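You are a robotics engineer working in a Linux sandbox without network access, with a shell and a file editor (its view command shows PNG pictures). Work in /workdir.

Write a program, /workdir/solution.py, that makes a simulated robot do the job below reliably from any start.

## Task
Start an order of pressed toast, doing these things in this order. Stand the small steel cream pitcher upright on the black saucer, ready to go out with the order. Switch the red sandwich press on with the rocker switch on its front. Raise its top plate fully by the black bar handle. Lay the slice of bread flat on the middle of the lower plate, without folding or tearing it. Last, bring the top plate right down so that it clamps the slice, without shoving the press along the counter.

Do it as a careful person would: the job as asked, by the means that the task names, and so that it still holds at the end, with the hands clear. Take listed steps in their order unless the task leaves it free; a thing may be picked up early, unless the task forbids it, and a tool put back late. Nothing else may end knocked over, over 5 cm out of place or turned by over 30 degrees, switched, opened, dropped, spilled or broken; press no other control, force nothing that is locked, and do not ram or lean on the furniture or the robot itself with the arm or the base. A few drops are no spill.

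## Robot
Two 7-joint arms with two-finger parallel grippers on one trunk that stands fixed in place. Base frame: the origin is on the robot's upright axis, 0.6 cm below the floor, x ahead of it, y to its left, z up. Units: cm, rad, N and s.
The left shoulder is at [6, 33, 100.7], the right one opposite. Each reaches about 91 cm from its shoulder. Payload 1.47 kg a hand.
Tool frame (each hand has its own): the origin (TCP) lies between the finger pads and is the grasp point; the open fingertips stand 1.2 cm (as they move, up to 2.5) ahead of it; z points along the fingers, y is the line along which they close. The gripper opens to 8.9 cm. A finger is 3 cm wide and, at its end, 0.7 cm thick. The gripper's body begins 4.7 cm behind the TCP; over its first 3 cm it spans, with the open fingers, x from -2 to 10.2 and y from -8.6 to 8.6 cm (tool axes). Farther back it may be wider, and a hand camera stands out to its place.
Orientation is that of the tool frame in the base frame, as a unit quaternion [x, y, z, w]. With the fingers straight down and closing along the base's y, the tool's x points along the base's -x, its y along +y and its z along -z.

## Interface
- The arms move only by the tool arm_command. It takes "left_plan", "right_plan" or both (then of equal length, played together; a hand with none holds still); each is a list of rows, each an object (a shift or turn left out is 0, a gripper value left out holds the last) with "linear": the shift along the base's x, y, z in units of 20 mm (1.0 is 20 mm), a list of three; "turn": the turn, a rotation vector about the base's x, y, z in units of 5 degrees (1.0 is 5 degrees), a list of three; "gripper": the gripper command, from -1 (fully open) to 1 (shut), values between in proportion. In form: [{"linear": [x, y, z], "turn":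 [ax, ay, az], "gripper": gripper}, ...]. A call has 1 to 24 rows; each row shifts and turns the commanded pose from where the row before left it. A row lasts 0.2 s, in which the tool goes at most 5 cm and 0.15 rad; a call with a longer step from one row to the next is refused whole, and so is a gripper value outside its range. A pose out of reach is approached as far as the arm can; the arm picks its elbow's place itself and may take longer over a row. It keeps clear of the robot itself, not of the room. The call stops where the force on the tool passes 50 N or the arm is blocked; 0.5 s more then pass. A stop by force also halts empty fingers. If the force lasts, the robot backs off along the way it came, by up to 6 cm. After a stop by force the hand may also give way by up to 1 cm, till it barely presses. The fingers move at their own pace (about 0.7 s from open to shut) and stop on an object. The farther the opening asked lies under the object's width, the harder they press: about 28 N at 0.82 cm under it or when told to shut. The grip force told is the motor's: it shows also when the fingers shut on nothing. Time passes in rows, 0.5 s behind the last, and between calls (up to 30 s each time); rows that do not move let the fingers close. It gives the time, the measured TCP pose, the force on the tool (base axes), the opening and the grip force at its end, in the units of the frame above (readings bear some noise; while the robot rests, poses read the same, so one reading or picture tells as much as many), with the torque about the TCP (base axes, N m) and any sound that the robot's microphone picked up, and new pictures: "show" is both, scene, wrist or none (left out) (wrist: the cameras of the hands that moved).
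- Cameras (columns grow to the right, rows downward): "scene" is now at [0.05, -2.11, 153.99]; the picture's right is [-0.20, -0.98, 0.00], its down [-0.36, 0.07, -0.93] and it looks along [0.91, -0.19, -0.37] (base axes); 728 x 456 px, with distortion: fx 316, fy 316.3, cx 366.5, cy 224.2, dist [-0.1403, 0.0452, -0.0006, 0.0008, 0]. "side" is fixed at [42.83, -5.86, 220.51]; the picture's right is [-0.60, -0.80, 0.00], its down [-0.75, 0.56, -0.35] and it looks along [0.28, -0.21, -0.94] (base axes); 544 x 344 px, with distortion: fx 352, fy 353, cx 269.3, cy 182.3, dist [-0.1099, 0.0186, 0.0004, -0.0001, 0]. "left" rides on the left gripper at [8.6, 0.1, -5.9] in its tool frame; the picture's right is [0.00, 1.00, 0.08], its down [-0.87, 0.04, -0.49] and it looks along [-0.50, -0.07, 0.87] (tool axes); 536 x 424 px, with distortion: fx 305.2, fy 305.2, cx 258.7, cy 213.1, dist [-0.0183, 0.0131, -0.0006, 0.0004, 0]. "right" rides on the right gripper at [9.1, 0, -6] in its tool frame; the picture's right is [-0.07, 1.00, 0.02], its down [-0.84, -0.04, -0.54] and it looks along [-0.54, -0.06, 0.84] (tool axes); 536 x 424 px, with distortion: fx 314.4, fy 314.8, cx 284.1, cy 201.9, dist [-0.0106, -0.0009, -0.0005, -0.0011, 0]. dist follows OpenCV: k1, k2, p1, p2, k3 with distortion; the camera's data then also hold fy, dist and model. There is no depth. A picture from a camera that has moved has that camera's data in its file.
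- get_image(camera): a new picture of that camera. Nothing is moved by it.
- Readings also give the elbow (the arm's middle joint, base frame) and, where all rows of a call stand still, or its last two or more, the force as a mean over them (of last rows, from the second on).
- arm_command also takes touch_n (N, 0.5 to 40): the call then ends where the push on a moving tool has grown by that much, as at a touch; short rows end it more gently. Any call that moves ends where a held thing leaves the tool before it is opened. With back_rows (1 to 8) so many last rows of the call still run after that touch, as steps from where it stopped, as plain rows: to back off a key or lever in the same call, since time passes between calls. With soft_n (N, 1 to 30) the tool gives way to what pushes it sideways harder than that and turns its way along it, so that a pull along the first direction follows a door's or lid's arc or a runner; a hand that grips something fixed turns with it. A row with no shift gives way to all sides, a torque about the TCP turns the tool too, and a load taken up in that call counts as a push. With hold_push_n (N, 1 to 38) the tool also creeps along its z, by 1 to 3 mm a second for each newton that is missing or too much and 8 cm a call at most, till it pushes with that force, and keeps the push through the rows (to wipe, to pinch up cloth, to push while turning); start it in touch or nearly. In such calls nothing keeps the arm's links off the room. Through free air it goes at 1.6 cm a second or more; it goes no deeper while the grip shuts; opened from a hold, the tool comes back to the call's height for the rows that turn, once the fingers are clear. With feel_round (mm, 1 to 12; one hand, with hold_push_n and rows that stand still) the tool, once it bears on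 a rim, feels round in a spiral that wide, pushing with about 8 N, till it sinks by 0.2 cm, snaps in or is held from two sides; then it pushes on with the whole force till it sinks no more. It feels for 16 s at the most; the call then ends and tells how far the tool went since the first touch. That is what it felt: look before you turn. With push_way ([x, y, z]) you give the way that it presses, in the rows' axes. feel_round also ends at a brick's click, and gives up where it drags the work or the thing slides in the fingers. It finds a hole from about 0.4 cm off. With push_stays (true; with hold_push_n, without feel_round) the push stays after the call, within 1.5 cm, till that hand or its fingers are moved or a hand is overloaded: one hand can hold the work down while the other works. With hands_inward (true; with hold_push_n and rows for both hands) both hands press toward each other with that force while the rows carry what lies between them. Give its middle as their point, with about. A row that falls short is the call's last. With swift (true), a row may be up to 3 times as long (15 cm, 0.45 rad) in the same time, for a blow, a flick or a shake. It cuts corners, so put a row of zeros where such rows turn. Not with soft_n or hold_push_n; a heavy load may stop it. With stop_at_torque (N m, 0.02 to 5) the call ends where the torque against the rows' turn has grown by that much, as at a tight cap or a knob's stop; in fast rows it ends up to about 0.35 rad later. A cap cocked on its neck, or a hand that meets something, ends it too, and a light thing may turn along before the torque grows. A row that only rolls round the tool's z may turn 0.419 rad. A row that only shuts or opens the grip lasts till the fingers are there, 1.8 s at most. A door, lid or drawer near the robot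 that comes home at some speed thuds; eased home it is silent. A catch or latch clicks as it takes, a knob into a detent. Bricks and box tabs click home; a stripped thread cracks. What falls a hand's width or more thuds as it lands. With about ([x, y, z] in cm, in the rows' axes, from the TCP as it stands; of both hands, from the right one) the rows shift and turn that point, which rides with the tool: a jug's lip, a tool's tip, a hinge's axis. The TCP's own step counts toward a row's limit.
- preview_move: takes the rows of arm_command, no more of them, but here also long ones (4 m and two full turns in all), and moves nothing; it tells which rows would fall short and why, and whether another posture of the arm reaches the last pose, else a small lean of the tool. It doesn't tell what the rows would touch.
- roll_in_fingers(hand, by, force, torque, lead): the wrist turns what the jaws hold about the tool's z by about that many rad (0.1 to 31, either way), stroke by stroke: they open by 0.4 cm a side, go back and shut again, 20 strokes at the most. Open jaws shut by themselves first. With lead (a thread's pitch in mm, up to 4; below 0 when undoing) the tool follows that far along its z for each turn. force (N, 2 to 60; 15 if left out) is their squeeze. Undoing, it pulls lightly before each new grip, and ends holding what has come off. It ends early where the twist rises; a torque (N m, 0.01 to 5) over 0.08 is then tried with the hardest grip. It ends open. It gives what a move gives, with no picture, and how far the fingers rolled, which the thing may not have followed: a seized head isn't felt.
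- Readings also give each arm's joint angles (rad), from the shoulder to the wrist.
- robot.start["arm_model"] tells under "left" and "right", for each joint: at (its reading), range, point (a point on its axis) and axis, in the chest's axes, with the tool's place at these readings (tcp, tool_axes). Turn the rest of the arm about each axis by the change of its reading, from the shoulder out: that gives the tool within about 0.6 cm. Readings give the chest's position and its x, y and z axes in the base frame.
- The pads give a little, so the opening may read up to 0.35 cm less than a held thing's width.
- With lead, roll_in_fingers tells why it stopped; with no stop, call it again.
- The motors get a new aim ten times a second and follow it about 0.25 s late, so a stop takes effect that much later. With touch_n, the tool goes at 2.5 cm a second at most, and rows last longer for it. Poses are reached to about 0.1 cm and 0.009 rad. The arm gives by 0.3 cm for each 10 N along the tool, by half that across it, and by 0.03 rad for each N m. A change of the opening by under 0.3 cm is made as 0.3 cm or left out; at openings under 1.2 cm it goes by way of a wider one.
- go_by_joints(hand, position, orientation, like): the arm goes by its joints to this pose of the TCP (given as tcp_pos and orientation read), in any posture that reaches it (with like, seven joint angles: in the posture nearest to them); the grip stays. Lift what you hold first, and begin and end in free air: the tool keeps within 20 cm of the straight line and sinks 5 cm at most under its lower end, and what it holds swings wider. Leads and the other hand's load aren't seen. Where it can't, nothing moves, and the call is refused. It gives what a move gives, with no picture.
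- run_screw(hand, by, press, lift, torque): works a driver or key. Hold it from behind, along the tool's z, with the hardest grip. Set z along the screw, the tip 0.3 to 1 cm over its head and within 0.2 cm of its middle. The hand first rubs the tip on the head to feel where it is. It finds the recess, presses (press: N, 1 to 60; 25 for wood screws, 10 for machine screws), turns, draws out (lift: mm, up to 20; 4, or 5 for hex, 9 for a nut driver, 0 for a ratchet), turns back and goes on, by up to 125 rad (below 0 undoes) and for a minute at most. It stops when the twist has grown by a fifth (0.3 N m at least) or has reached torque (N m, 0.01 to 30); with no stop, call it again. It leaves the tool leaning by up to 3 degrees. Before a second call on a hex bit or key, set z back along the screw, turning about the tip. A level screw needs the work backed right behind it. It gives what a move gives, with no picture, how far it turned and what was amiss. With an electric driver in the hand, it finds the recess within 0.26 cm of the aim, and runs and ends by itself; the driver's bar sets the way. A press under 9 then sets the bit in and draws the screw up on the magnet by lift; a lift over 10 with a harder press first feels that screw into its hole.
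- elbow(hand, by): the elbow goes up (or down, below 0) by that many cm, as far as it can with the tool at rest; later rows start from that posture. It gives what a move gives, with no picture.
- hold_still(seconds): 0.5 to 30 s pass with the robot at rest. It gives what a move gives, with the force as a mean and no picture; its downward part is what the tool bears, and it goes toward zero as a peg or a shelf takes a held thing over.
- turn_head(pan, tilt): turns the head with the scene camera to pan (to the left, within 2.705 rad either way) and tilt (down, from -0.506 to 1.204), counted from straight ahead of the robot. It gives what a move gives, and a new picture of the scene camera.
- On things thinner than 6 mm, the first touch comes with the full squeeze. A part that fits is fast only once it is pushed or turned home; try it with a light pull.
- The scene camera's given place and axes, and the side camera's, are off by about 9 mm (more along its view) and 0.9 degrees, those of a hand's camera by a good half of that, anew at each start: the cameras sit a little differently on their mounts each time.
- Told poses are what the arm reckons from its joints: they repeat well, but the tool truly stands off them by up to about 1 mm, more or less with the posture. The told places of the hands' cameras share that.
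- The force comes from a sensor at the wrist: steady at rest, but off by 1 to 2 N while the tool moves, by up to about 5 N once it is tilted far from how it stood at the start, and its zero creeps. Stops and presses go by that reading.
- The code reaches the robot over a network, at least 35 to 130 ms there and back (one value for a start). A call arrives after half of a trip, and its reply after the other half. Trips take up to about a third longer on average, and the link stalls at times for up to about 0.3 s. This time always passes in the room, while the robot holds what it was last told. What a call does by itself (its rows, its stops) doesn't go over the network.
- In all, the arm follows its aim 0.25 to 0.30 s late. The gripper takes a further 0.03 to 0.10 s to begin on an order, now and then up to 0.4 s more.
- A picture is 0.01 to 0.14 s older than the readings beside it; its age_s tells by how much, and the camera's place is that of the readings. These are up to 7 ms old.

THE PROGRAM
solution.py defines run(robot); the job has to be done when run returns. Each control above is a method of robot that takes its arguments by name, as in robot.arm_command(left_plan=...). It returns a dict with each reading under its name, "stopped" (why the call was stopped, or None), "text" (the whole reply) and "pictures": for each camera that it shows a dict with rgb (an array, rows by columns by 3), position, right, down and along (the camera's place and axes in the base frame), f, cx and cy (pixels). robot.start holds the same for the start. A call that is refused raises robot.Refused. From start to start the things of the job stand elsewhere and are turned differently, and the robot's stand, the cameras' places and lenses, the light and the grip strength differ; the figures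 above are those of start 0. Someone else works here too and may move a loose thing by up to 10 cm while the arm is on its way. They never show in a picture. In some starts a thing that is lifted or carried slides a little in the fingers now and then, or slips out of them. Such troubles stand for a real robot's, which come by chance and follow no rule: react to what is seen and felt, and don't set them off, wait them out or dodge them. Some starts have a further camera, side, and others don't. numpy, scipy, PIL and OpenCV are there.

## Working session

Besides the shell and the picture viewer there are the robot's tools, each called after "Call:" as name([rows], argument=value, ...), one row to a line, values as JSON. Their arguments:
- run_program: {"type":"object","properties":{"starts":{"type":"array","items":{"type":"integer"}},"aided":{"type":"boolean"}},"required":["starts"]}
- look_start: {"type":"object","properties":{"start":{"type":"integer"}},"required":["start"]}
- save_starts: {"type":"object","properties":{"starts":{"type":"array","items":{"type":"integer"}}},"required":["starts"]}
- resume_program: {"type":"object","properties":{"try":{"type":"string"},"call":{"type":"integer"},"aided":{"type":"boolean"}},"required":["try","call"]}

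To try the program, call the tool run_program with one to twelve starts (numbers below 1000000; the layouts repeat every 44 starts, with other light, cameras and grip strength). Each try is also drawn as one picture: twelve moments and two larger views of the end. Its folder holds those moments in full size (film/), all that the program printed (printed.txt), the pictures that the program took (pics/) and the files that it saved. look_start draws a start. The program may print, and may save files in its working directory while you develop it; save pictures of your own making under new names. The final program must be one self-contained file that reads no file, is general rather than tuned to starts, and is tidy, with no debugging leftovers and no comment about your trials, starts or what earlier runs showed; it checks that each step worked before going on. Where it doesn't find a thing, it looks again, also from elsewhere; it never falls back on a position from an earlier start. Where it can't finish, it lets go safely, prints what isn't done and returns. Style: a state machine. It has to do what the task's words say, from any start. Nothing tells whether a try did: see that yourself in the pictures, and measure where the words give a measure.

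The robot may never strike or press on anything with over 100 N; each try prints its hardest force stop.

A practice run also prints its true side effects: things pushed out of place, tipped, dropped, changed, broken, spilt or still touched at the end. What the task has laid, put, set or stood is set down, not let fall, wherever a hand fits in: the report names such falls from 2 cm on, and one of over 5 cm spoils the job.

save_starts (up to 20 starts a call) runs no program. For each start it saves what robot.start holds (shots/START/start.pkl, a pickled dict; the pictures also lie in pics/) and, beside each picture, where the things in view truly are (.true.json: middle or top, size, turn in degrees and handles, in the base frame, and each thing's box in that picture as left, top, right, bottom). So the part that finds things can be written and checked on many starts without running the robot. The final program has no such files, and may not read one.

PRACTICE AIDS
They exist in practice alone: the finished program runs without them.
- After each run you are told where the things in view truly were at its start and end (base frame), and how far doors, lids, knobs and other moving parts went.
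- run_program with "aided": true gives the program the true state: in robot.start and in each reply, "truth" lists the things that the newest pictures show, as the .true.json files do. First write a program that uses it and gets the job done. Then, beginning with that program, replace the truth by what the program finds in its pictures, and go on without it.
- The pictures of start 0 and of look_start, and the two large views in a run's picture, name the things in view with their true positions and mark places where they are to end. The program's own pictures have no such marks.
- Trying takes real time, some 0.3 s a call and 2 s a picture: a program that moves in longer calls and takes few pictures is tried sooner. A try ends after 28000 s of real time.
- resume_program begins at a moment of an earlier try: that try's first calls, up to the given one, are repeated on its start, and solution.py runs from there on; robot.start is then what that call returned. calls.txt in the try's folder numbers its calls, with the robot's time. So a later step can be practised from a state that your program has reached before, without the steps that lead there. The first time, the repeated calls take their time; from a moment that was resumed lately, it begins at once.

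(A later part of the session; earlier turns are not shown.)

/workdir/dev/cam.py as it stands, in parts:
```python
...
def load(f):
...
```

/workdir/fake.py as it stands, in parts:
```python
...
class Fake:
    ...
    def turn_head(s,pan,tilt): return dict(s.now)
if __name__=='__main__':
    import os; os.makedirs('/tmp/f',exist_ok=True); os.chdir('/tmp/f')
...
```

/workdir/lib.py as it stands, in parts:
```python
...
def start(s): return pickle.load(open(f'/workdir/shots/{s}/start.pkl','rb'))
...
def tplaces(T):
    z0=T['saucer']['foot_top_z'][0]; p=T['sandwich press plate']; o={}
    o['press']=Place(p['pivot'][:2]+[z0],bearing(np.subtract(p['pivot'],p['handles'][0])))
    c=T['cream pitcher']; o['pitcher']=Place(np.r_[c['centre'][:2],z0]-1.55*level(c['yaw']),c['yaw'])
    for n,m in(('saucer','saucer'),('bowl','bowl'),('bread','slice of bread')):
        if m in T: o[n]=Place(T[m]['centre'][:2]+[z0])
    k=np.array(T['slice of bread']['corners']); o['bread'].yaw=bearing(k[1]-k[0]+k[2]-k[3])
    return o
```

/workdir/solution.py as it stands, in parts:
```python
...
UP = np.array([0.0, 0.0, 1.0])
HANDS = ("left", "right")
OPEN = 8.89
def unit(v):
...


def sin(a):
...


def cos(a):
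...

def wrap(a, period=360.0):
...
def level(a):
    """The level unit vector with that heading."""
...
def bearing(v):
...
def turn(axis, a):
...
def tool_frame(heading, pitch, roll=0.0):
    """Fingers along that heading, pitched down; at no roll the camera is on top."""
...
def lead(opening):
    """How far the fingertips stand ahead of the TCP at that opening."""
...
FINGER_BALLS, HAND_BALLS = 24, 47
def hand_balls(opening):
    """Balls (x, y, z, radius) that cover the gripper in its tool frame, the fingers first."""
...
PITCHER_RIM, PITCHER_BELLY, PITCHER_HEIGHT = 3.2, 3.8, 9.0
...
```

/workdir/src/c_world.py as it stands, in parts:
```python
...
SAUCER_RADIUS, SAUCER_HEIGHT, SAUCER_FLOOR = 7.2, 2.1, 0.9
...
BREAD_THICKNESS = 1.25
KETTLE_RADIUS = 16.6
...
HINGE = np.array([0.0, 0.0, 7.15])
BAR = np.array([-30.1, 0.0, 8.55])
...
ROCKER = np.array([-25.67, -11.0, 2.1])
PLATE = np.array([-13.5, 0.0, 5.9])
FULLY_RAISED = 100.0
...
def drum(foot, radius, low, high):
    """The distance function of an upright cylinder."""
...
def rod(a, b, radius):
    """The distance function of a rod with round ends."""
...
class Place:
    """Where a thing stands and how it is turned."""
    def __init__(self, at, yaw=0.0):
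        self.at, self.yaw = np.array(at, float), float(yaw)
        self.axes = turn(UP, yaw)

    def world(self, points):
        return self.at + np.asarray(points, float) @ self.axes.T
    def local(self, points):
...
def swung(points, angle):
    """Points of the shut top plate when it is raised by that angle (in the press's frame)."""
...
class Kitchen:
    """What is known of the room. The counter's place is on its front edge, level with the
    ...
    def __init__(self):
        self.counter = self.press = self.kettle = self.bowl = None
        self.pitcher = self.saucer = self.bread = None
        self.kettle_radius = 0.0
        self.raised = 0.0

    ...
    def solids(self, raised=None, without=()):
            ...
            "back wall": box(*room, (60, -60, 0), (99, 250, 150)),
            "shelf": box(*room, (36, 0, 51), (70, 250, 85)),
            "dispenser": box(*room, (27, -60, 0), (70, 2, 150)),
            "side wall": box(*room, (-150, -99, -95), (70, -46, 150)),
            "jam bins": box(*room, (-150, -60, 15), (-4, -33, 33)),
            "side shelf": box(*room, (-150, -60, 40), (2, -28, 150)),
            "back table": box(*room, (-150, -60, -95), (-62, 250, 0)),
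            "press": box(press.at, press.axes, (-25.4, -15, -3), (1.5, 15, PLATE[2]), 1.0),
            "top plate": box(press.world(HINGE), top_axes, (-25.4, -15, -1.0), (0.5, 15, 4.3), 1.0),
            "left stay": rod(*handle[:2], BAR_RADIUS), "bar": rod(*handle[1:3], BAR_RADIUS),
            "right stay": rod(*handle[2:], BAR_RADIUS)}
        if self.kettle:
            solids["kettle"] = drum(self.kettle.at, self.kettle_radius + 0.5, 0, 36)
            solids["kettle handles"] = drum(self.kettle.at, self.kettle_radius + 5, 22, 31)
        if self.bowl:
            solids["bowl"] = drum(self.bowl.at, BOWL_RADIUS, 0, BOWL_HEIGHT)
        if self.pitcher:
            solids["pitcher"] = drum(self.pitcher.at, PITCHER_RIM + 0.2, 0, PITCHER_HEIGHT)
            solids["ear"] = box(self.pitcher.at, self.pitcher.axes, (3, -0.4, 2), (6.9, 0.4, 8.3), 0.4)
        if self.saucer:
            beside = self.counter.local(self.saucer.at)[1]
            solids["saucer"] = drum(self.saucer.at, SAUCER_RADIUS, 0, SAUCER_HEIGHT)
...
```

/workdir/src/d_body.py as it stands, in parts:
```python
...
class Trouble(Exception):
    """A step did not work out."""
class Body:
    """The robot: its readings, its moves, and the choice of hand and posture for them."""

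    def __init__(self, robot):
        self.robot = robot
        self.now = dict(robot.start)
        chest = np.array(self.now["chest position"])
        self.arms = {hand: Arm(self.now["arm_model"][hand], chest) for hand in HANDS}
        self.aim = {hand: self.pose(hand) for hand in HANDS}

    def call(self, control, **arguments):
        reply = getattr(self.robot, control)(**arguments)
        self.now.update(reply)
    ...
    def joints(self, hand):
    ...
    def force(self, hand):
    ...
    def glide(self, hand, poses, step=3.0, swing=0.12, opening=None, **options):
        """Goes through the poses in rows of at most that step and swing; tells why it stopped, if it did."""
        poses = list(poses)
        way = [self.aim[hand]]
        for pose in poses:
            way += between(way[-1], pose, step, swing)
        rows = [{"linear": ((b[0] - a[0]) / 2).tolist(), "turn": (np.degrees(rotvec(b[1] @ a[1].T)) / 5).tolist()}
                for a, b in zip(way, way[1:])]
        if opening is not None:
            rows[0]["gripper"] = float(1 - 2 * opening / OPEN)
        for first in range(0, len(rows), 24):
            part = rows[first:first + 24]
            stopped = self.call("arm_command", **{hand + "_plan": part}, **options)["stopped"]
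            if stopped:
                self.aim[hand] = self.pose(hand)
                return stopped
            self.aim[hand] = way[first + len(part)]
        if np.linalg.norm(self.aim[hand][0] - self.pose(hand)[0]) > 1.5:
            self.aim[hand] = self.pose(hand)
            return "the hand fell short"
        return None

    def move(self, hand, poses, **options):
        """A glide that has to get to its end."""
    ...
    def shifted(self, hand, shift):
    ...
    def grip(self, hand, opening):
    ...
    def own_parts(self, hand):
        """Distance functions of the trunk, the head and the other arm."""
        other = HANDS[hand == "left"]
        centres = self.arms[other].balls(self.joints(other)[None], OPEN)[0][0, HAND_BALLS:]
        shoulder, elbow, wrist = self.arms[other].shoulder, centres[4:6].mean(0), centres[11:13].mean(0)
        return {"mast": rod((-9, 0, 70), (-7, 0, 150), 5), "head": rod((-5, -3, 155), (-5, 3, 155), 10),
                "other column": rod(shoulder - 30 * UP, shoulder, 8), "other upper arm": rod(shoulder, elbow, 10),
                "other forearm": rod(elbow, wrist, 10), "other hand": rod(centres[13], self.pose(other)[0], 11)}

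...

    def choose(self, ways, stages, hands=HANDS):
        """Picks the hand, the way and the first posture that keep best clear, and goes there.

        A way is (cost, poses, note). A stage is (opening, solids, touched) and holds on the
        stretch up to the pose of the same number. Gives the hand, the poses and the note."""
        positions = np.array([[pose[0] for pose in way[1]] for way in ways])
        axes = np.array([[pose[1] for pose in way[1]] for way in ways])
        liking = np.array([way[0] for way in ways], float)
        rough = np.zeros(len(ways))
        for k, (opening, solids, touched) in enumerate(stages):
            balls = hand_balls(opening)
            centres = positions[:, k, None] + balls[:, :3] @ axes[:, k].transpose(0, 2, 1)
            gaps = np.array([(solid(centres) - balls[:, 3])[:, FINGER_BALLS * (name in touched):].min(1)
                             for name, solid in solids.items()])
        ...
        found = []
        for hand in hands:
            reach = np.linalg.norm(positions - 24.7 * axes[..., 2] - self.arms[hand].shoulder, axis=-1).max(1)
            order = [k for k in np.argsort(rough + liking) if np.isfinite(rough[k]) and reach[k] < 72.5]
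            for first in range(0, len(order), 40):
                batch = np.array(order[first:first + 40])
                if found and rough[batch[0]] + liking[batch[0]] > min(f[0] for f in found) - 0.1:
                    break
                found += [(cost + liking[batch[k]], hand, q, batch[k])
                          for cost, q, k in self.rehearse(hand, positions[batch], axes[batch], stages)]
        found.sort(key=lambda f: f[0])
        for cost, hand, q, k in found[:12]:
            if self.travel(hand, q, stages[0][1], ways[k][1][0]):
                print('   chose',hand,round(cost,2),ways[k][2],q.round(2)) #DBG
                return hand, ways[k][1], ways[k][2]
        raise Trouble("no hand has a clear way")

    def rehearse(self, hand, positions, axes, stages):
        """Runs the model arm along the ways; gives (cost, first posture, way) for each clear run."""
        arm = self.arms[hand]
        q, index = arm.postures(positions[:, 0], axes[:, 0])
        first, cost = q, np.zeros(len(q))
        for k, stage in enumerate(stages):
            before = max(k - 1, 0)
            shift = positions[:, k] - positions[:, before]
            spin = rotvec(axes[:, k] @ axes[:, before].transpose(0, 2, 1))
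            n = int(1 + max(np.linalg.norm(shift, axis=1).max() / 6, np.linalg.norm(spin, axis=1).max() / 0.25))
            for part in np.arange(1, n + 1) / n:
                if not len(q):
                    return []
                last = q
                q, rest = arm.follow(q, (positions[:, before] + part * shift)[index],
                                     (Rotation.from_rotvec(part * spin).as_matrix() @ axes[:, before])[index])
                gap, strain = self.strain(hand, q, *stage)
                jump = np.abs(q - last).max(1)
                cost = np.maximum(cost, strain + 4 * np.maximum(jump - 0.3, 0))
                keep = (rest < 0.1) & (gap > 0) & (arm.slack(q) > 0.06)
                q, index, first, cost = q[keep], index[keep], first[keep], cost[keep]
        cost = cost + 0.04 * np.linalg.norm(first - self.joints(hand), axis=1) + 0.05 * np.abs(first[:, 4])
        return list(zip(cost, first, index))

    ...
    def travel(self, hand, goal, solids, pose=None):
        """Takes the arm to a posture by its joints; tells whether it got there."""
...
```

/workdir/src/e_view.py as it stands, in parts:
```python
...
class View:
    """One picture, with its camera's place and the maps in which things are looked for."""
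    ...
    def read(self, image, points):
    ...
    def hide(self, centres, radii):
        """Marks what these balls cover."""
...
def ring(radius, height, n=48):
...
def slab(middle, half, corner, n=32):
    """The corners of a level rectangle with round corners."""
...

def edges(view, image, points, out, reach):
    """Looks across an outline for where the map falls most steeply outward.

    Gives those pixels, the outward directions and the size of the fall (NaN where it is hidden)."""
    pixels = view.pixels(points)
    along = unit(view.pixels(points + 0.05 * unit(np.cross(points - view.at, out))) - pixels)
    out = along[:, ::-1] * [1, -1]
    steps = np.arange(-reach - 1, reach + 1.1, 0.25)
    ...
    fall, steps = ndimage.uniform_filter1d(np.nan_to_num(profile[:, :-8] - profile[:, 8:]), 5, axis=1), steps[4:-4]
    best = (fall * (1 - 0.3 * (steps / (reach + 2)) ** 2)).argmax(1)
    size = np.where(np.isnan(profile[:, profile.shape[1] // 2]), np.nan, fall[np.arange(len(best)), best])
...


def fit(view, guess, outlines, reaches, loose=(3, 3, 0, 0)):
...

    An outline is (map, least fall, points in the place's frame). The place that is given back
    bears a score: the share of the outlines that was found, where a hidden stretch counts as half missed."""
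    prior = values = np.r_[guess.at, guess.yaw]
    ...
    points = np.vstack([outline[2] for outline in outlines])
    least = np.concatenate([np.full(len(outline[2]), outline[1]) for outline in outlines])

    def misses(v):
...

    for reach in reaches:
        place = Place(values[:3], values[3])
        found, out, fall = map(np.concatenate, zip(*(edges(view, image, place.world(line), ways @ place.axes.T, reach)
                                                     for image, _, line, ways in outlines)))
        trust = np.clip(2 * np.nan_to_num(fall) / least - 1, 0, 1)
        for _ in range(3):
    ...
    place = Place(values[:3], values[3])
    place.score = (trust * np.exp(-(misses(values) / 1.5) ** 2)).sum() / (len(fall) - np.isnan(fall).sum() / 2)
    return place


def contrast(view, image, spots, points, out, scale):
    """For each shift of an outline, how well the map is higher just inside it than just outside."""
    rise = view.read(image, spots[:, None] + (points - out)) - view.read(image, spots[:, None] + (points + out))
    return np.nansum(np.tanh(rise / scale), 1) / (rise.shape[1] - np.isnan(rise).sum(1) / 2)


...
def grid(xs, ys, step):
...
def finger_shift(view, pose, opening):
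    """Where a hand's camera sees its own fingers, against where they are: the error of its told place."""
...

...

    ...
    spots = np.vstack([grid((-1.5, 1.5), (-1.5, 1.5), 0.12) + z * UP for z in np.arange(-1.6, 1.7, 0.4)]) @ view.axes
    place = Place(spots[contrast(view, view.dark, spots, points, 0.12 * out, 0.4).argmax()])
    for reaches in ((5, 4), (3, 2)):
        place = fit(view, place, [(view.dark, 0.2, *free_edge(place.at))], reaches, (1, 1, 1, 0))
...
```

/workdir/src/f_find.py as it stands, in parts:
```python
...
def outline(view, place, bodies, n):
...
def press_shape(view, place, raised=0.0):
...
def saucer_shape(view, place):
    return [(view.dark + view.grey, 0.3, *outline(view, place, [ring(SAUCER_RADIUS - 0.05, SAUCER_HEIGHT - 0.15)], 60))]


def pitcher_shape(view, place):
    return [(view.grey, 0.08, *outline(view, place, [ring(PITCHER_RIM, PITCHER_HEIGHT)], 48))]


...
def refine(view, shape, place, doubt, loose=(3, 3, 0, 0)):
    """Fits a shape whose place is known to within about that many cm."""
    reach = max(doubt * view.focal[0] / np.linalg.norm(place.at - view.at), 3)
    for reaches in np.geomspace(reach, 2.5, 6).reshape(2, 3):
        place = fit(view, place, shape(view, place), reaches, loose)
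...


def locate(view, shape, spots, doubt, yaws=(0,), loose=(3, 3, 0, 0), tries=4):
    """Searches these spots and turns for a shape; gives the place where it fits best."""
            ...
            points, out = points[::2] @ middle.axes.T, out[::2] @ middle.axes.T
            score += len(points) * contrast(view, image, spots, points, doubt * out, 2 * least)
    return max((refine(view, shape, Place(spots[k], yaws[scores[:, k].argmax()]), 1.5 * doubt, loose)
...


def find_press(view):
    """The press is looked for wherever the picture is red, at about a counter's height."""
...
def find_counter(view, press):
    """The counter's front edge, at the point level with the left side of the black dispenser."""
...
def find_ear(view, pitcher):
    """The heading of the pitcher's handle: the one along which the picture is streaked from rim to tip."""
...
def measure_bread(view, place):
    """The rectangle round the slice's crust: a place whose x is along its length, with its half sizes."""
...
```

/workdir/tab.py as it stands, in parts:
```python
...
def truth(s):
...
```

View /workdir/pics/m.png

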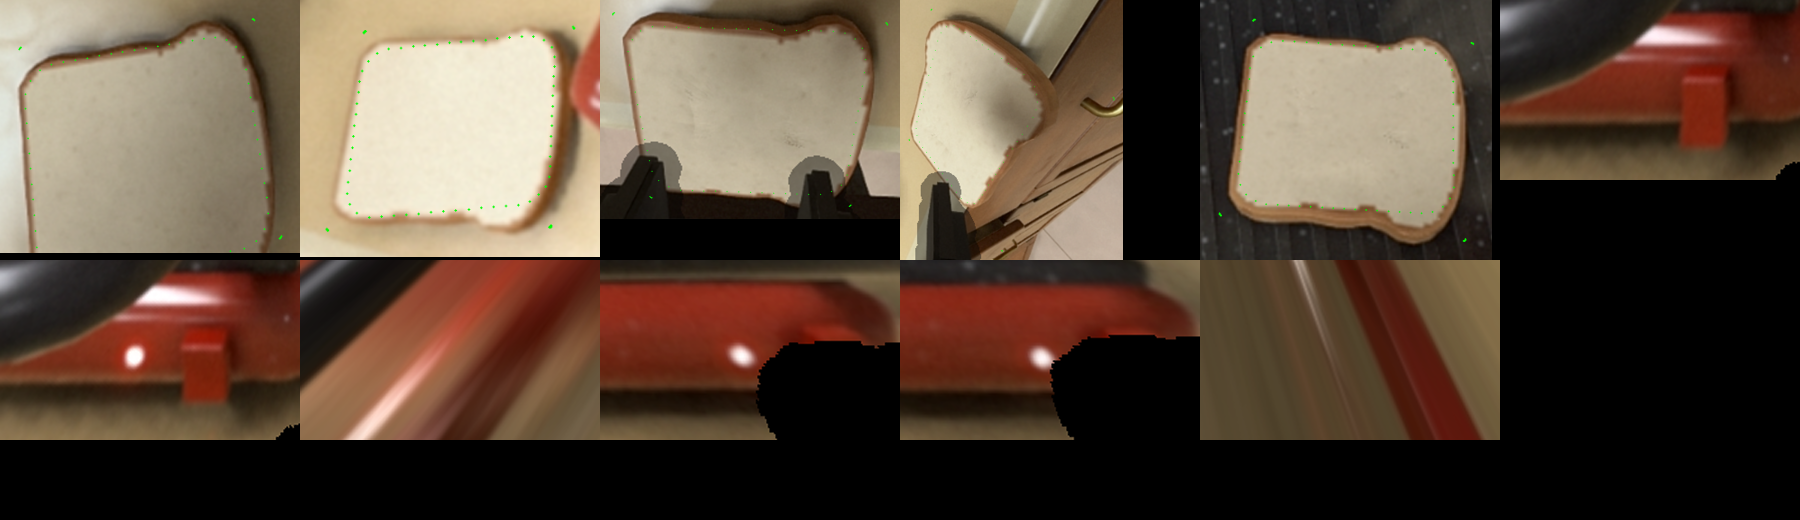

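```bash
cd /workdir && python3 - <<'EOF'
s=open('src/e_view.py').read()
s=s.replace('''def edges(view, image, points, out, reach):''','''def edges(view, image, least, points, out, reach):''')
s=s.replace('''    best = (fall *''','''    fall = (np.abs(fall) if least < 0 else fall) / abs(least)
    best = (fall *''')
s=s.replace("and the size of the fall (NaN","and the fall over the least one (NaN")
s=s.replace('''    least = np.concatenate([np.full(len(outline[2]), outline[1]) for outline in outlines])
''','')
s=s.replace("edges(view, image, place.world(line)","edges(view, image, least, place.world(line)").replace("for image, _, line, ways","for image, least, line, ways")
s=s.replace("np.nan_to_num(fall) / least - 1","np.nan_to_num(fall) - 1")
s=s.replace("(misses(values) / 1.5)","(misses(values) / (0.6 * reach))")
s=s.replace("def contrast(view, image, spots, points, out, scale):","def contrast(view, image, least, points, out, spots):")
s=s.replace("    return np.nansum(np.tanh(rise / scale), 1)","    rise = np.abs(rise) if least < 0 else rise\n    return np.nansum(np.tanh(rise / abs(2 * least)), 1)")
s=s.replace("contrast(view, view.dark, spots, points, 0.12 * out, 0.4)","contrast(view, view.dark, 0.2, points, 0.12 * out, spots)").replace("((5, 4), (3, 2))","((5, 4), (3, 2.5))")
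s=s.replace('''An outline is (map, least fall, points in the place's frame). The place that is given back
    bears a score: the share of the outlines that was found, where a hidden stretch counts as half missed."""''','''An outline is (map, least fall, points, ways outward) in the place's frame; with a least fall
    below zero a rise does as well. The place that is given back bears a score: the share of the
    outlines that was found, where a hidden stretch counts as half missed."""''')
open('src/e_view.py','w').write(s)
s=open('src/f_find.py').read()
s=s.replace("contrast(view, image, spots, points, doubt * out, 2 * least)","contrast(view, image, least, points, doubt * out, spots)")
s=s.replace('''    reach = max(doubt * view.focal[0] / np.linalg.norm(place.at - view.at), 3)
    for reaches in np.geomspace(reach, 2.5, 6).reshape(2, 3):''','''    per_cm = view.focal[0] / np.linalg.norm(place.at - view.at)
    for reaches in np.geomspace(max(doubt * per_cm, 3), max(0.3 * per_cm, 2.5), 6).reshape(2, 3):''')
s=s.replace("(view.dark + view.grey, 0.3,","(view.grey + 0.2 * view.dark, 0.12,")
s=s.replace('''    return [(view.grey, 0.08, *outline(view, place, [ring(PITCHER_RIM, PITCHER_HEIGHT)], 48))]''','''    rim = outline(view, place, [ring(PITCHER_RIM - 0.1, PITCHER_HEIGHT)], 48)
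    return [(view.grey, 0.08, *rim), (view.dark, -0.2, *rim)]''')
open('src/f_find.py','w').write(s)
EOF
python3 t.py | head -12; python3 - <<'EOF'
import pickle
d=pickle.load(open('/workdir/shots/11/start.pkl','rb')); print([k for k in d])
EOF
```

```text
00501 pit [ 0.26  0.17 -0.  ] 0.57 76.5 sau [0.19 0.05 0.  ] 0.3
00502 pit [ 0.27  0.15 -0.  ] 0.59 76.5 sau [0.16 0.32 0.  ] 0.4
00503 pit [ 0.43 -0.22 -0.  ] 0.59 73.5 sau [ -9.65 -12.8    0.  ] 0.03
00504 pit [0.05 0.05 0.  ] 0.65 79.5 sau [-0.1   0.46  0.  ] 0.53
00505 pit [-1.73  5.29  0.  ] 0.23 322.5 sau [  5.4  -11.55  -0.  ] 0.08
00507 pit [ 1.27 -1.14  0.9 ] 0.33 94.5 sau [ 0.02  0.3  -0.  ] 0.73
[-0.05  0.16 -0.  ] 0.44037756883939116
00501 [0.46 0.3  0.  ] 0.51 [1.04 0.27 0.  ] -79.0 -78 [5.71 4.79] 0.7111111111111111
00508 [-0.13  0.22  0.  ] 0.47 [-0.19  0.14  0.  ] -77.0 -78 [5.84 5.4 ] 0.9444444444444444
00702 [0.42 0.11 0.  ] 0.47 [ 0.25 -0.01  0.  ] -89.0 -93 [5.74 5.17] 0.8
00703 [-0.18 -0.11  0.  ] 0.35 [-0.93 -0.1   0.  ] 2.0 -93 [6.43 5.86] 0.8666666666666667
00901 [0.51 0.03 5.9 ] 0.61 [ 0.41 -0.16  5.9 ] 69.0 -18 [5.91 5.55] 1.0
['stopped', 'text', 't', 'left_tcp_pos', 'left_orientation', 'left_wrist_force', 'left_wrist_torque', 'left_opening', 'left_grip_force', 'left_joint angles', 'left_elbow', 'right_tcp_pos', 'right_orientation', 'right_wrist_force', 'right_wrist_torque', 'right_opening', 'right_grip_force', 'right_joint angles', 'right_elbow', 'chest position', 'chest axes', 'head pan, tilt', 'pictures', 'arm_model']
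```

```bash
cd /workdir && python3 - <<'EOF'
s=open('src/c_world.py').read()
s=s.replace('''PLATE = np.array([-13.5, 0.0, 5.9])''','''LAMP = np.array([-24.9, -8.6, 2.8])
PLATE = np.array([-14.2, 0.0, 5.9])''')
s=s.replace("        self.kettle_radius = 0.0\n","")
s=s.replace("(-25.4, -15, -1.0), (0.5, 15, 4.3), 1.0)","(-25.1, -15, -1.0), (0.5, 15, 5.0), 1.0)")
s=s.replace('''drum(self.kettle.at, self.kettle_radius + 0.5, 0, 36)''','''drum(self.kettle.at, KETTLE_RADIUS, 0, 36)
            solids["kettle dial"] = drum(self.kettle.at, KETTLE_RADIUS + 2.5, 3, 6.5)''').replace("self.kettle_radius + 5, 22, 31","KETTLE_RADIUS + 4, 23, 30")
s=s.replace('''        self.axes = turn(UP, yaw)
''','''        self.axes = turn(UP, yaw)
        self.score, self.half = 0.0, None
''')
open('src/c_world.py','w').write(s)

s=open('src/d_body.py').read()
s=s.replace('''        self.aim = {hand: self.pose(hand) for hand in HANDS}
''','''        self.aim = {hand: self.pose(hand) for hand in HANDS}
        self.rest = {hand: self.joints(hand) for hand in HANDS}
        self.busy = None
''')
s=s.replace('''"""The robot: its readings, its moves, and the choice of hand and posture for them."""''','''"""The robot: its readings, its moves, and the choice of hand and posture for them.

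    One hand at most is busy; the other arm stands in its rest posture meanwhile."""''')
s=s.replace("balls(self.joints(other)[None], OPEN)[0][0, HAND_BALLS:]","balls(self.rest[other][None], OPEN)[0][0, HAND_BALLS:]\n        tcp = self.arms[other].pose(self.rest[other][None])[0][0]").replace("self.pose(other)[0], 11)","tcp, 11)")
i=s.index('    def choose('); j=s.index('        positions = np.array([[pose[0]')
s=s[:i]+'''    def plan(self, ways, stages, hands=HANDS):
        """Tries ways on the model arms; gives (cost, hand, first posture, way) for the clear ones, the best first.

        A way is (cost, poses, note). A stage is (opening, solids, touched) and holds on the
        stretch up to the pose of the same number."""
        if not ways:
            return []
'''+s[j:]
s=s.replace("hand, q, batch[k])\n","hand, q, ways[batch[k]])\n")
i=s.index('        found.sort('); j=s.index('    def rehearse')
s=s[:i]+'''        return sorted(found, key=lambda f: f[0])

    def choose(self, ways, stages, hands=HANDS):
        """Takes a hand to the first pose of the best way; gives the hand, the poses and the note."""
        opening, solids, _ = stages[0]
        for cost, hand, q, (_, poses, note) in self.plan(ways, stages, hands)[:12]:
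            if self.busy != hand:
                self.park(solids)
                self.busy = hand
            if opening < self.opening(hand) - 0.3:
                self.grip(hand, opening)
            if self.travel(hand, q, solids, poses[0]):
                print('   chose',hand,round(cost,2),note,q.round(2)) #DBG
                if opening > self.opening(hand) + 0.3:
                    self.grip(hand, opening)
                return hand, poses, note
        raise Trouble("no hand has a clear way")

    def park(self, solids):
        if self.busy and not self.travel(self.busy, self.rest[self.busy], solids):
            raise Trouble("the arm has no clear way back")
        self.busy = None

    def settle(self, hand, solids, eye, sights):
        """Gives an arm a rest posture that keeps off the lines from the eye to these points, and takes it there."""
        arm = self.arms[hand]
        q = np.random.default_rng(0).uniform((-2, -1.4, -1, 1.3, 0, 0.4, 0), (2, 0.2, 1, 2.7, 0, 2.0, 0), (1500, 7))
        centres, radii = arm.balls(q, OPEN)
        aside = np.min([(rod(eye, sight, 0)(centres) - radii).min(1) for sight in sights], 0)
        room = np.min([(solid(centres) - radii)[:, :HAND_BALLS].min(1) for solid in solids.values()], 0)
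        gap, strain = self.strain(hand, q, OPEN, solids)
        cost = (strain + 3 * np.exp(-aside / 8) + 3 * np.exp(-room / 5) + 5 * np.exp(-np.maximum(gap, -9) / 2.5)
                + np.exp(-(centres[..., 0].min(1) + 15) / 4) + 0.2 * np.linalg.norm(q - (0, -0.7, 0, 2, 0, 1.4, 0), axis=1))
        self.busy = hand
        for k in np.argsort(cost)[:6]:
            if self.travel(hand, q[k], solids):
                print('   rest',hand,cost[k].round(2),aside[k].round(1),gap[k].round(1),q[k].round(2)) #DBG
                self.rest[hand], self.busy = self.joints(hand), None
                return
        raise Trouble("the arm has no clear way to a rest")

'''+s[j:]
open('src/d_body.py','w').write(s)
EOF
cat > src/g_eyes.py <<'EOF'
class Eyes:
    """Takes pictures, corrects the cameras' told places, and marks where the robot is in the way."""

    def __init__(self, body):
        self.body = body
        self.shifts = {hand: [] for hand in HANDS}
        self.as_seen = self.as_it_is = Place((0, 0, 0))

    def correct(self, view):
        view.at = self.as_it_is.world(self.as_seen.local(view.at))
        view.axes = view.axes @ self.as_seen.axes @ self.as_it_is.axes.T

    def hide_arm(self, view, hand, margin):
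        centres, radii = self.body.arms[hand].balls(self.body.joints(hand)[None], self.body.opening(hand))
        view.hide(centres[0], radii + margin)

    def head(self, toward=None):
        if toward is None:
            reply = self.body.call("get_image", camera="scene")
        else:
            reply = self.body.call("turn_head", pan=float(toward[0]), tilt=float(np.clip(toward[1], 0, 1.2)))
        view = View(reply["pictures"]["scene"])
        self.correct(view)
        for hand in HANDS:
            self.hide_arm(view, hand, 1.2)
        keep(view,'scene',self.body) #DBG
        return view

    def hand(self, hand, empty=True):
        view = View(self.body.call("get_image", camera=hand)["pictures"][hand])
        (position, axes), opening = self.body.pose(hand), self.body.opening(hand)
        if empty and opening > 2.5 or not self.shifts[hand]:
            fingers = finger_shift(view, (position, axes), opening)
            self.shifts[hand].append((*fingers.at @ axes, fingers.score ** 8 + 1e-9))
            print('   fingers',hand,fingers.at@axes,round(fingers.score,2)) #DBG
        shifts = np.array(self.shifts[hand])
        view.at = view.at - axes @ np.average(shifts[:, :3], 0, shifts[:, 3])
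        balls = hand_balls(opening)
        view.hide(position + balls[:, :3] @ axes.T, balls[:, 3] + 0.5)
        self.hide_arm(view, HANDS[hand == "left"], 1.2)
        keep(view,hand,self.body) #DBG
        return view

EOF
cat > src/h_job.py <<'EOF'
# ---------------------------------------------------------------- the job

HAND_CAMERA = np.array([8.8, 0.0, -6.0])
SHUT_TIPS = np.array([(x, y, lead(0)) for x in (-1.5, 1.5) for y in (-0.7, 0.7)])
BAR_FREE, BAR_CAGED, BAR_HELD = 4.2, 2.7, 1.8
BREAD_PUSHED, BREAD_FREE, BREAD_HELD, BREAD_LOOSE = 4.5, 4.0, 0.8, 2.2
OVERHANG = 3.2


def by_lower_tip(tip, heading, pitch, roll, opening):
    """The pose of a hand on its side whose lower finger has the end of its pad at that point."""
    axes = tool_frame(heading, pitch, roll)
    return tip - axes @ (0, np.sign(roll) * opening / 2, lead(opening)), axes


def in_sight(eye, target, solids):
    line = target + np.linspace(0.1, 1, 20)[:, None] * (eye - target)
    return all(solid(line).min() > 0.4 for solid in solids.values())


def apart(a, b):
    return float(np.linalg.norm((a.at - b.at)[:2]))


def around(place, far, step):
    return place.at + grid((-far, far), (-far, far), step)


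class Job:
    """The state machine. Each state does a piece of the work, checks it and names the next state."""

    STEPS = ("the pitcher is not on the saucer", "the press is not switched on", "the top plate was not raised",
             "the slice is not on the lower plate", "the top plate is not down on the slice")
    PATIENCE = 5

    def __init__(self, robot):
        self.body = Body(robot)
        self.eyes = Eyes(self.body)
        self.kitchen = Kitchen()
        self.gaze = np.array(robot.start["head pan, tilt"])
        self.visits = {}
        self.done = 0

    def run(self):
        state = self.survey
        state = resumed(self) or state #DBG
        while state and self.visits.get(state, 0) < self.PATIENCE:
            self.visits[state] = self.visits.get(state, 0) + 1
            entered(self,state) #DBG
            try:
                state = state()
            except (Trouble, self.body.robot.Refused) as trouble:
                print(f"{state.__name__}: {trouble}")
        if state:
            print("Not done: " + "; ".join(self.STEPS[self.done:]) + ".")
        else:
            print("Done: the pitcher is on the saucer, and the press is on and shut on the slice.")

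    # ------------------------------------------------------------ looking

    def overview(self):
        """Pictures from the head, with the arms out of the way: straight at the work first, then round it."""
        if self.body.busy:
            self.body.park(self.kitchen.solids())
        for aside in ((0, 0), (0.35, 0), (-0.35, 0), (0, 0.3)):
            there = np.abs(self.gaze + aside - self.body.now["head pan, tilt"]).max() < 0.03
            yield self.eyes.head(None if there else self.gaze + aside)

    def seek(self, name, find, enough):
        for view in self.overview():
            place = find(view)
            found(name,place) #DBG
            if place.score > enough:
                return place
        raise Trouble(f"the {name} is not to be seen")

    def look_at(self, target, distance, hands=HANDS):
        """A picture from a hand's camera, from well above the target."""
        ways = []
        for aside, down, farther in itertools.product(range(-90, 91, 15), (80, 70, 60, 50), (0, 5)):
            heading = self.kitchen.counter.yaw + aside
            axes = tool_frame(heading, down - 22)
            eye = target - (distance + farther) * tool_frame(heading, down)[:, 2]
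            ways.append((abs(aside) / 200 + abs(down - 72) / 30 + farther / 30, [(eye - axes @ HAND_CAMERA, axes)], (aside, down)))
        return self.eyes.hand(self.body.choose(ways, [(OPEN, self.kitchen.solids(), ())], hands)[0])

    def beside_press(self, depth, along, step):
        """Spots on the counter: so far in from its edge, and so far to the left of the press."""
        counter = self.kitchen.counter
        return counter.world(grid(depth, counter.local(self.kitchen.press.world(PLATE))[1] + np.array(along), step))

    def find_obstacles(self, view):
        kitchen = self.kitchen
        kitchen.kettle = locate(view, kettle_shape, self.beside_press((30, 52), (20, 70), 1.5), 1.2)
        bowl = locate(view, bowl_shape, self.beside_press((3, 35), (-55, -18), 1), 0.8)
        kitchen.bowl = bowl if bowl.score > 0.4 else None
        found('kettle',kitchen.kettle); found('bowl',bowl) #DBG

    def find_saucer(self, view):
        return locate(view, saucer_shape, self.beside_press((2, 42), (15, 75), 1.2), 1)

    def find_pitcher(self, view, spots=None):
        """The pitcher stands on the counter or, somewhat higher, on the saucer."""
        spots = self.beside_press((2, 45), (12, 70), 0.7) if spots is None else spots
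        spots[:, 2] = self.kitchen.height + SAUCER_FLOOR * (np.linalg.norm((spots - self.kitchen.saucer.at)[:, :2], axis=1) < 6)
        pitcher = locate(view, pitcher_shape, spots, 0.5)
        pitcher.yaw = find_ear(view, pitcher)
        pitcher.axes = turn(UP, pitcher.yaw)
        return pitcher

    def find_bread(self, view, spots=None):
        """The slice lies on the counter or on the lower plate."""
        spots = self.beside_press((-1, 40), (-15, 65), 1.1) if spots is None else spots
        spots[:, 2] = self.kitchen.height + PLATE[2] * self.over_plate(spots)
        bread = locate(view, bread_shape, spots, 0.7, np.arange(0, 180, 22.5), (3, 3, 0, 15))
        return measure_bread(view, bread) if bread.score > 0.3 else bread

    def over_plate(self, points):
        return (np.abs(self.kitchen.press.local(points) - PLATE)[..., :2] < (11, 15)).all(-1)

    def measure_press(self, free_height=0.0):
        press = self.kitchen.press
        view = self.look_at(press.world((-17, 0, 10)), 32)
        press = locate(view, press_shape, around(press, 12, 1.2), 1, press.yaw + np.arange(-24, 25, 6), (3, 3, free_height, 10))
        found('press',press) #DBG
        if press.score < 0.5:
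            raise Trouble("the hand's camera does not find the press")
        return press

    # ------------------------------------------------------------ states

    def survey(self):
        """Finds the press and the room round it, and takes the arms out of the head's view."""
        kitchen = self.kitchen
        for view in self.overview():
            press = find_press(view)
            counter = find_counter(view, press)
            found('press',press); found('counter',counter) #DBG
            if press.score > 0.3 and counter.score > 0.4:
                break
        else:
            raise Trouble("the press is not to be seen")
        kitchen.press, kitchen.counter = press, counter
        self.find_obstacles(view)
        kitchen.saucer = self.find_saucer(view)
        for hand in HANDS:
            self.body.settle(hand, kitchen.solids(), view.at, self.beside_press((0, 61), (-35, 56), 30))
        sight = self.beside_press((20, 21), (12, 13), 1)[0] - view.at
        self.gaze = np.array([np.arctan2(sight[1], sight[0]), np.arcsin(-unit(sight)[2]) - 0.1])
        return self.align

    def align(self):
        """Measures the press with a hand's camera, and corrects the head's camera by it."""
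        kitchen, eyes = self.kitchen, self.eyes
        eyes.as_seen = eyes.as_it_is
        view = next(self.overview())
        seen = kitchen.press = find_press(view)
        found('press',seen) #DBG
        kitchen.counter = find_counter(view, seen)
        self.find_obstacles(view)
        press = self.measure_press(free_height=2.0)
        if apart(press, seen) > 5:
            raise Trouble("the cameras disagree about the press")
        eyes.as_seen, eyes.as_it_is, kitchen.press = seen, press, press
        eyes.correct(view)
        kitchen.counter = find_counter(view, press)
        self.find_obstacles(view)
        kitchen.saucer = self.find_saucer(view)
        kitchen.pitcher, kitchen.bread = self.find_pitcher(view), self.find_bread(view)
        return self.feel_counter

    def feel_counter(self):
        """Touches the counter's top and its front edge, at a free spot near the slice."""
        kitchen, body, counter = self.kitchen, self.body, self.kitchen.counter
        slice_x, slice_y, _ = counter.local(kitchen.bread.at)
        inward, ways = counter.axes[:, 0], []
        for along, aside, pitch, roll in itertools.product(range(-36, 37, 6), (-30, 0, 30), (50, 65), (90, -90)):
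            if np.hypot(along, slice_x - 2.5) > 12:
                axes = tool_frame(counter.yaw + aside, pitch, roll)
                tips = SHUT_TIPS @ axes.T
                foremost = (tips @ inward).max() * inward + tips[:, 2].min() * UP
                poses = [(counter.world((x, slice_y + along, z)) - foremost, axes)
                         for x, z in ((1, 8), (2.5, 1.2), (-2, 1.2), (-2, -1.6), (-2, 8))]
                ways.append((abs(along) / 40 + abs(aside) / 100, poses, (along, aside, pitch)))
        hand, poses, _ = body.choose(ways, [(0, kitchen.solids(), ())] * 5)
        try:
            body.move(hand, poses[1:2], step=2)
            top = self.touch(hand, -UP, 2.4)
            body.move(hand, poses[1:4], step=1.5)
            edge = self.touch(hand, inward, 4)
            body.move(hand, poses[3:4])
        finally:
            body.glide(hand, poses[4:])
        rise = top[2] - kitchen.height
        print('   felt',top[2],rise,counter.local(edge)) #DBG
        if rise > 0.7:
            kitchen.bread = self.seek("slice", self.find_bread, 0.5)
            raise Trouble("something lay under the fingers")
        counter.at = counter.world((counter.local(edge)[0], 0, rise))
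        kitchen.press = Place(kitchen.press.at + rise * UP, kitchen.press.yaw)
        return self.move_pitcher

    def touch(self, hand, way, far):
        """Goes that way with shut fingers till they touch; gives their leading corner."""
        body = self.body
        if not body.glide(hand, body.shifted(hand, far * way), step=0.17, touch_n=2.5):
            raise Trouble("the fingers touched nothing")
        position, axes = body.pose(hand)
        tips = position + SHUT_TIPS @ axes.T
        return tips[(tips @ way).argmax()]

    def move_pitcher(self):
        """Takes the pitcher by its body and stands it on the saucer."""
        kitchen, body = self.kitchen, self.body
        if self.visits[self.move_pitcher] > 1 or min(kitchen.saucer.score, kitchen.pitcher.score) < 0.35:
            kitchen.saucer = self.seek("saucer", self.find_saucer, 0.35)
            kitchen.pitcher = self.seek("pitcher", self.find_pitcher, 0.35)
        pitcher, saucer, ways = kitchen.pitcher, kitchen.saucer, []
        carried = SAUCER_HEIGHT + 1.2
        lift = (kitchen.height + carried - pitcher.at[2]) * UP + 0.1 * (saucer.at - pitcher.at) * (1, 1, 0)
        for aside, pitch, height in itertools.product(range(-90, 91, 10), range(30, 91, 10), (6.5, 7.2)):
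            axes = tool_frame(kitchen.counter.yaw + aside, pitch)
            start, end, back = pitcher.at + height * UP, saucer.at + (height + SAUCER_FLOOR) * UP, 6 * UP - 3 * axes[:, 2]
            stops = (start + back, start, start + lift, saucer.at + (height + carried) * UP, end, end + back)
            ear = abs(level(pitcher.yaw) @ axes[:, 1])
            ways.append((abs(pitch - 45) / 100 + 3 * ear ** 8, [(stop, axes) for stop in stops], (aside, pitch, height)))
        solids, others = kitchen.solids(), kitchen.solids(without=("pitcher", "ear"))
        hand, poses, note = body.choose(ways, [(OPEN, solids, ()), (OPEN, solids, ("pitcher",))] + [(OPEN, others, ())] * 4)
        for _ in range(2):
            seen = self.find_pitcher(self.eyes.hand(hand), around(pitcher, 4, 0.4))
            found('pitcher',seen) #DBG
            if seen.score < 0.35 or apart(seen, pitcher) > 2 or abs(wrap(seen.yaw - pitcher.yaw)) > 30:
                raise Trouble("the pitcher is not where it was")
            break
        shift = (seen.at - pitcher.at) * (1, 1, 0)
        above, at, lifted = [(position + shift, axes) for position, axes in poses[:3]]
        if body.glide(hand, [above, at], step=0.5, touch_n=4):
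            body.glide(hand, [above])
            raise Trouble("the fingers met something on the way to the pitcher")
        body.grip(hand, 5.5)
        try:
            self.check_hold(hand, 6.0, 8.0)
            body.move(hand, [lifted], step=0.8)
            body.move(hand, poses[3:4], step=1.2)
            self.check_hold(hand, 6.0, 8.0)
            view = self.eyes.hand(hand, empty=False)
            view.hide(body.pose(hand)[0] + np.array([-4, -1, 1.5])[:, None] * UP, [4.0] * 3)
            seen = locate(view, saucer_shape, around(saucer, 4, 0.6), 0.6)
            found('saucer',seen) #DBG
            if seen.score < 0.15 or apart(seen, saucer) > 3:
                body.move(hand, [lifted], step=1.2)
                raise Trouble("the saucer is not where it was")
            body.move(hand, body.shifted(hand, (seen.at - saucer.at) * (1, 1, 0)), step=0.6)
            kitchen.saucer = seen
        finally:
            if body.opening(hand) > 5.8:
                body.glide(hand, body.shifted(hand, -(carried + 1) * UP), step=0.2, touch_n=3)
            kitchen.pitcher = Place((*body.pose(hand)[0][:2], kitchen.height + SAUCER_FLOOR), pitcher.yaw)
            body.grip(hand, OPEN)
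            body.glide(hand, body.shifted(hand, above[0] - at[0]), step=1.2)
        view = self.eyes.hand(hand)
        kitchen.saucer = locate(view, saucer_shape, around(kitchen.saucer, 4, 0.6), 0.6)
        kitchen.pitcher = self.find_pitcher(view, around(kitchen.pitcher, 3, 0.4))
        found('saucer',kitchen.saucer); found('pitcher',kitchen.pitcher) #DBG
        if min(kitchen.saucer.score, kitchen.pitcher.score) < 0.25 or apart(kitchen.saucer, kitchen.pitcher) > 2:
            raise Trouble("the pitcher does not stand in the middle of the saucer")
        self.done = 1
        return self.switch_on

    def check_hold(self, hand, least, most):
        if not least < self.body.opening(hand) < most:
            raise Trouble("the fingers do not hold what they should")

    def switch_on(self):
        """Pushes the lower half of the rocker with the corner of a fingertip, harder each time, till the lamp is lit."""
        kitchen, body = self.kitchen, self.body
        press = kitchen.press = self.measure_press()
        inward, solids, ways = press.axes[:, 0], kitchen.solids(), []
        screens = {name: solids[name] for name in ("bar", "right stay", "left stay", "top plate")}
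        for aside, pitch, roll in itertools.product(range(-60, 61, 10), range(20, 51, 5), range(-120, 121, 15)):
            axes = tool_frame(press.yaw + aside, pitch, roll)
            tips = SHUT_TIPS @ axes.T
            second, first = np.argsort(tips @ inward)[-2:]
            touching = press.world(ROCKER) - tips[first]
            away = touching - inward - 7 * axes[:, 2]
            if (tips[first] - tips[second]) @ inward > 0.3 and in_sight(away + axes @ HAND_CAMERA, press.world(LAMP), screens):
                ways.append((0, [(away, axes), (touching - 0.6 * inward, axes), (touching + 0.2 * inward, axes)], (aside, pitch, roll)))
        hand, poses, _ = body.choose(ways, [(0, solids, ())] + [(0, solids, ("press",))] * 2)
        for push in (4, 8, 13, 19, 27, 36, None):
            if lamp_is_lit(self.eyes.hand(hand), press):
                self.done = 2
                return self.raise_plate
            if push:
                body.move(hand, poses[1:2], step=1.5)
                body.glide(hand, body.shifted(hand, (1.2 + push / 30) * inward), step=0.08, touch_n=push)
                print('   pushed',push,body.force(hand)@press.axes,(body.pose(hand)[0]-poses[2][0])@press.axes) #DBG
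                body.move(hand, poses[1::-1])
        raise Trouble("the lamp does not light")

    def bar_pose(self, angle, side, low, high, roll, skew, short):
        """The pose of a hand that has one finger under the bar and one over it."""
        press = self.kitchen.press
        axes = tool_frame(press.yaw, low + (high - low) * angle / FULLY_RAISED, roll) @ turn((0, 1, 0), skew)
        return press.world(swung(BAR + (0, side, 0), angle)) - short * axes[:, 2], axes

    def bar_ways(self, start, end):
        """Ways to take the bar at one angle of the top plate and to bring it to another, and their stages."""
        angles, ways = np.linspace(start, end, 5), []
        for style in itertools.product((0, -5, 5), (20, 35, 50), (-15, 0, 10, 25, 40), (90, -90), (0, -20, 20, -40, 40), (0.5, 1.4)):
            side, low, high, _, skew, short = style
            poses = [self.bar_pose(angle, *style) for angle in angles]
            before, after = [(position - 7 * axes[:, 2], axes) for position, axes in (poses[0], poses[-1])]
            ways.append(((low - high + abs(skew) + 3 * abs(side)) / 100 + 2 * short, [before, *poses, after], style))
        solids = self.kitchen.solids
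        return ways, ([(BAR_FREE, solids(start), ()), (BAR_FREE, solids(start), ("bar",))]
                      + [(BAR_CAGED, solids(max(a, b)), ("bar",)) for a, b in zip(angles, angles[1:])]
                      + [(BAR_FREE, solids(end), ("bar",))])

    def swing_plate(self, start, end):
        """Swings the top plate by its bar: loosely caged where its weight bears on the lower finger, held above that."""
        body = self.body
        hand, poses, style = body.choose(*self.bar_ways(start, end))

        def swing(a, b):
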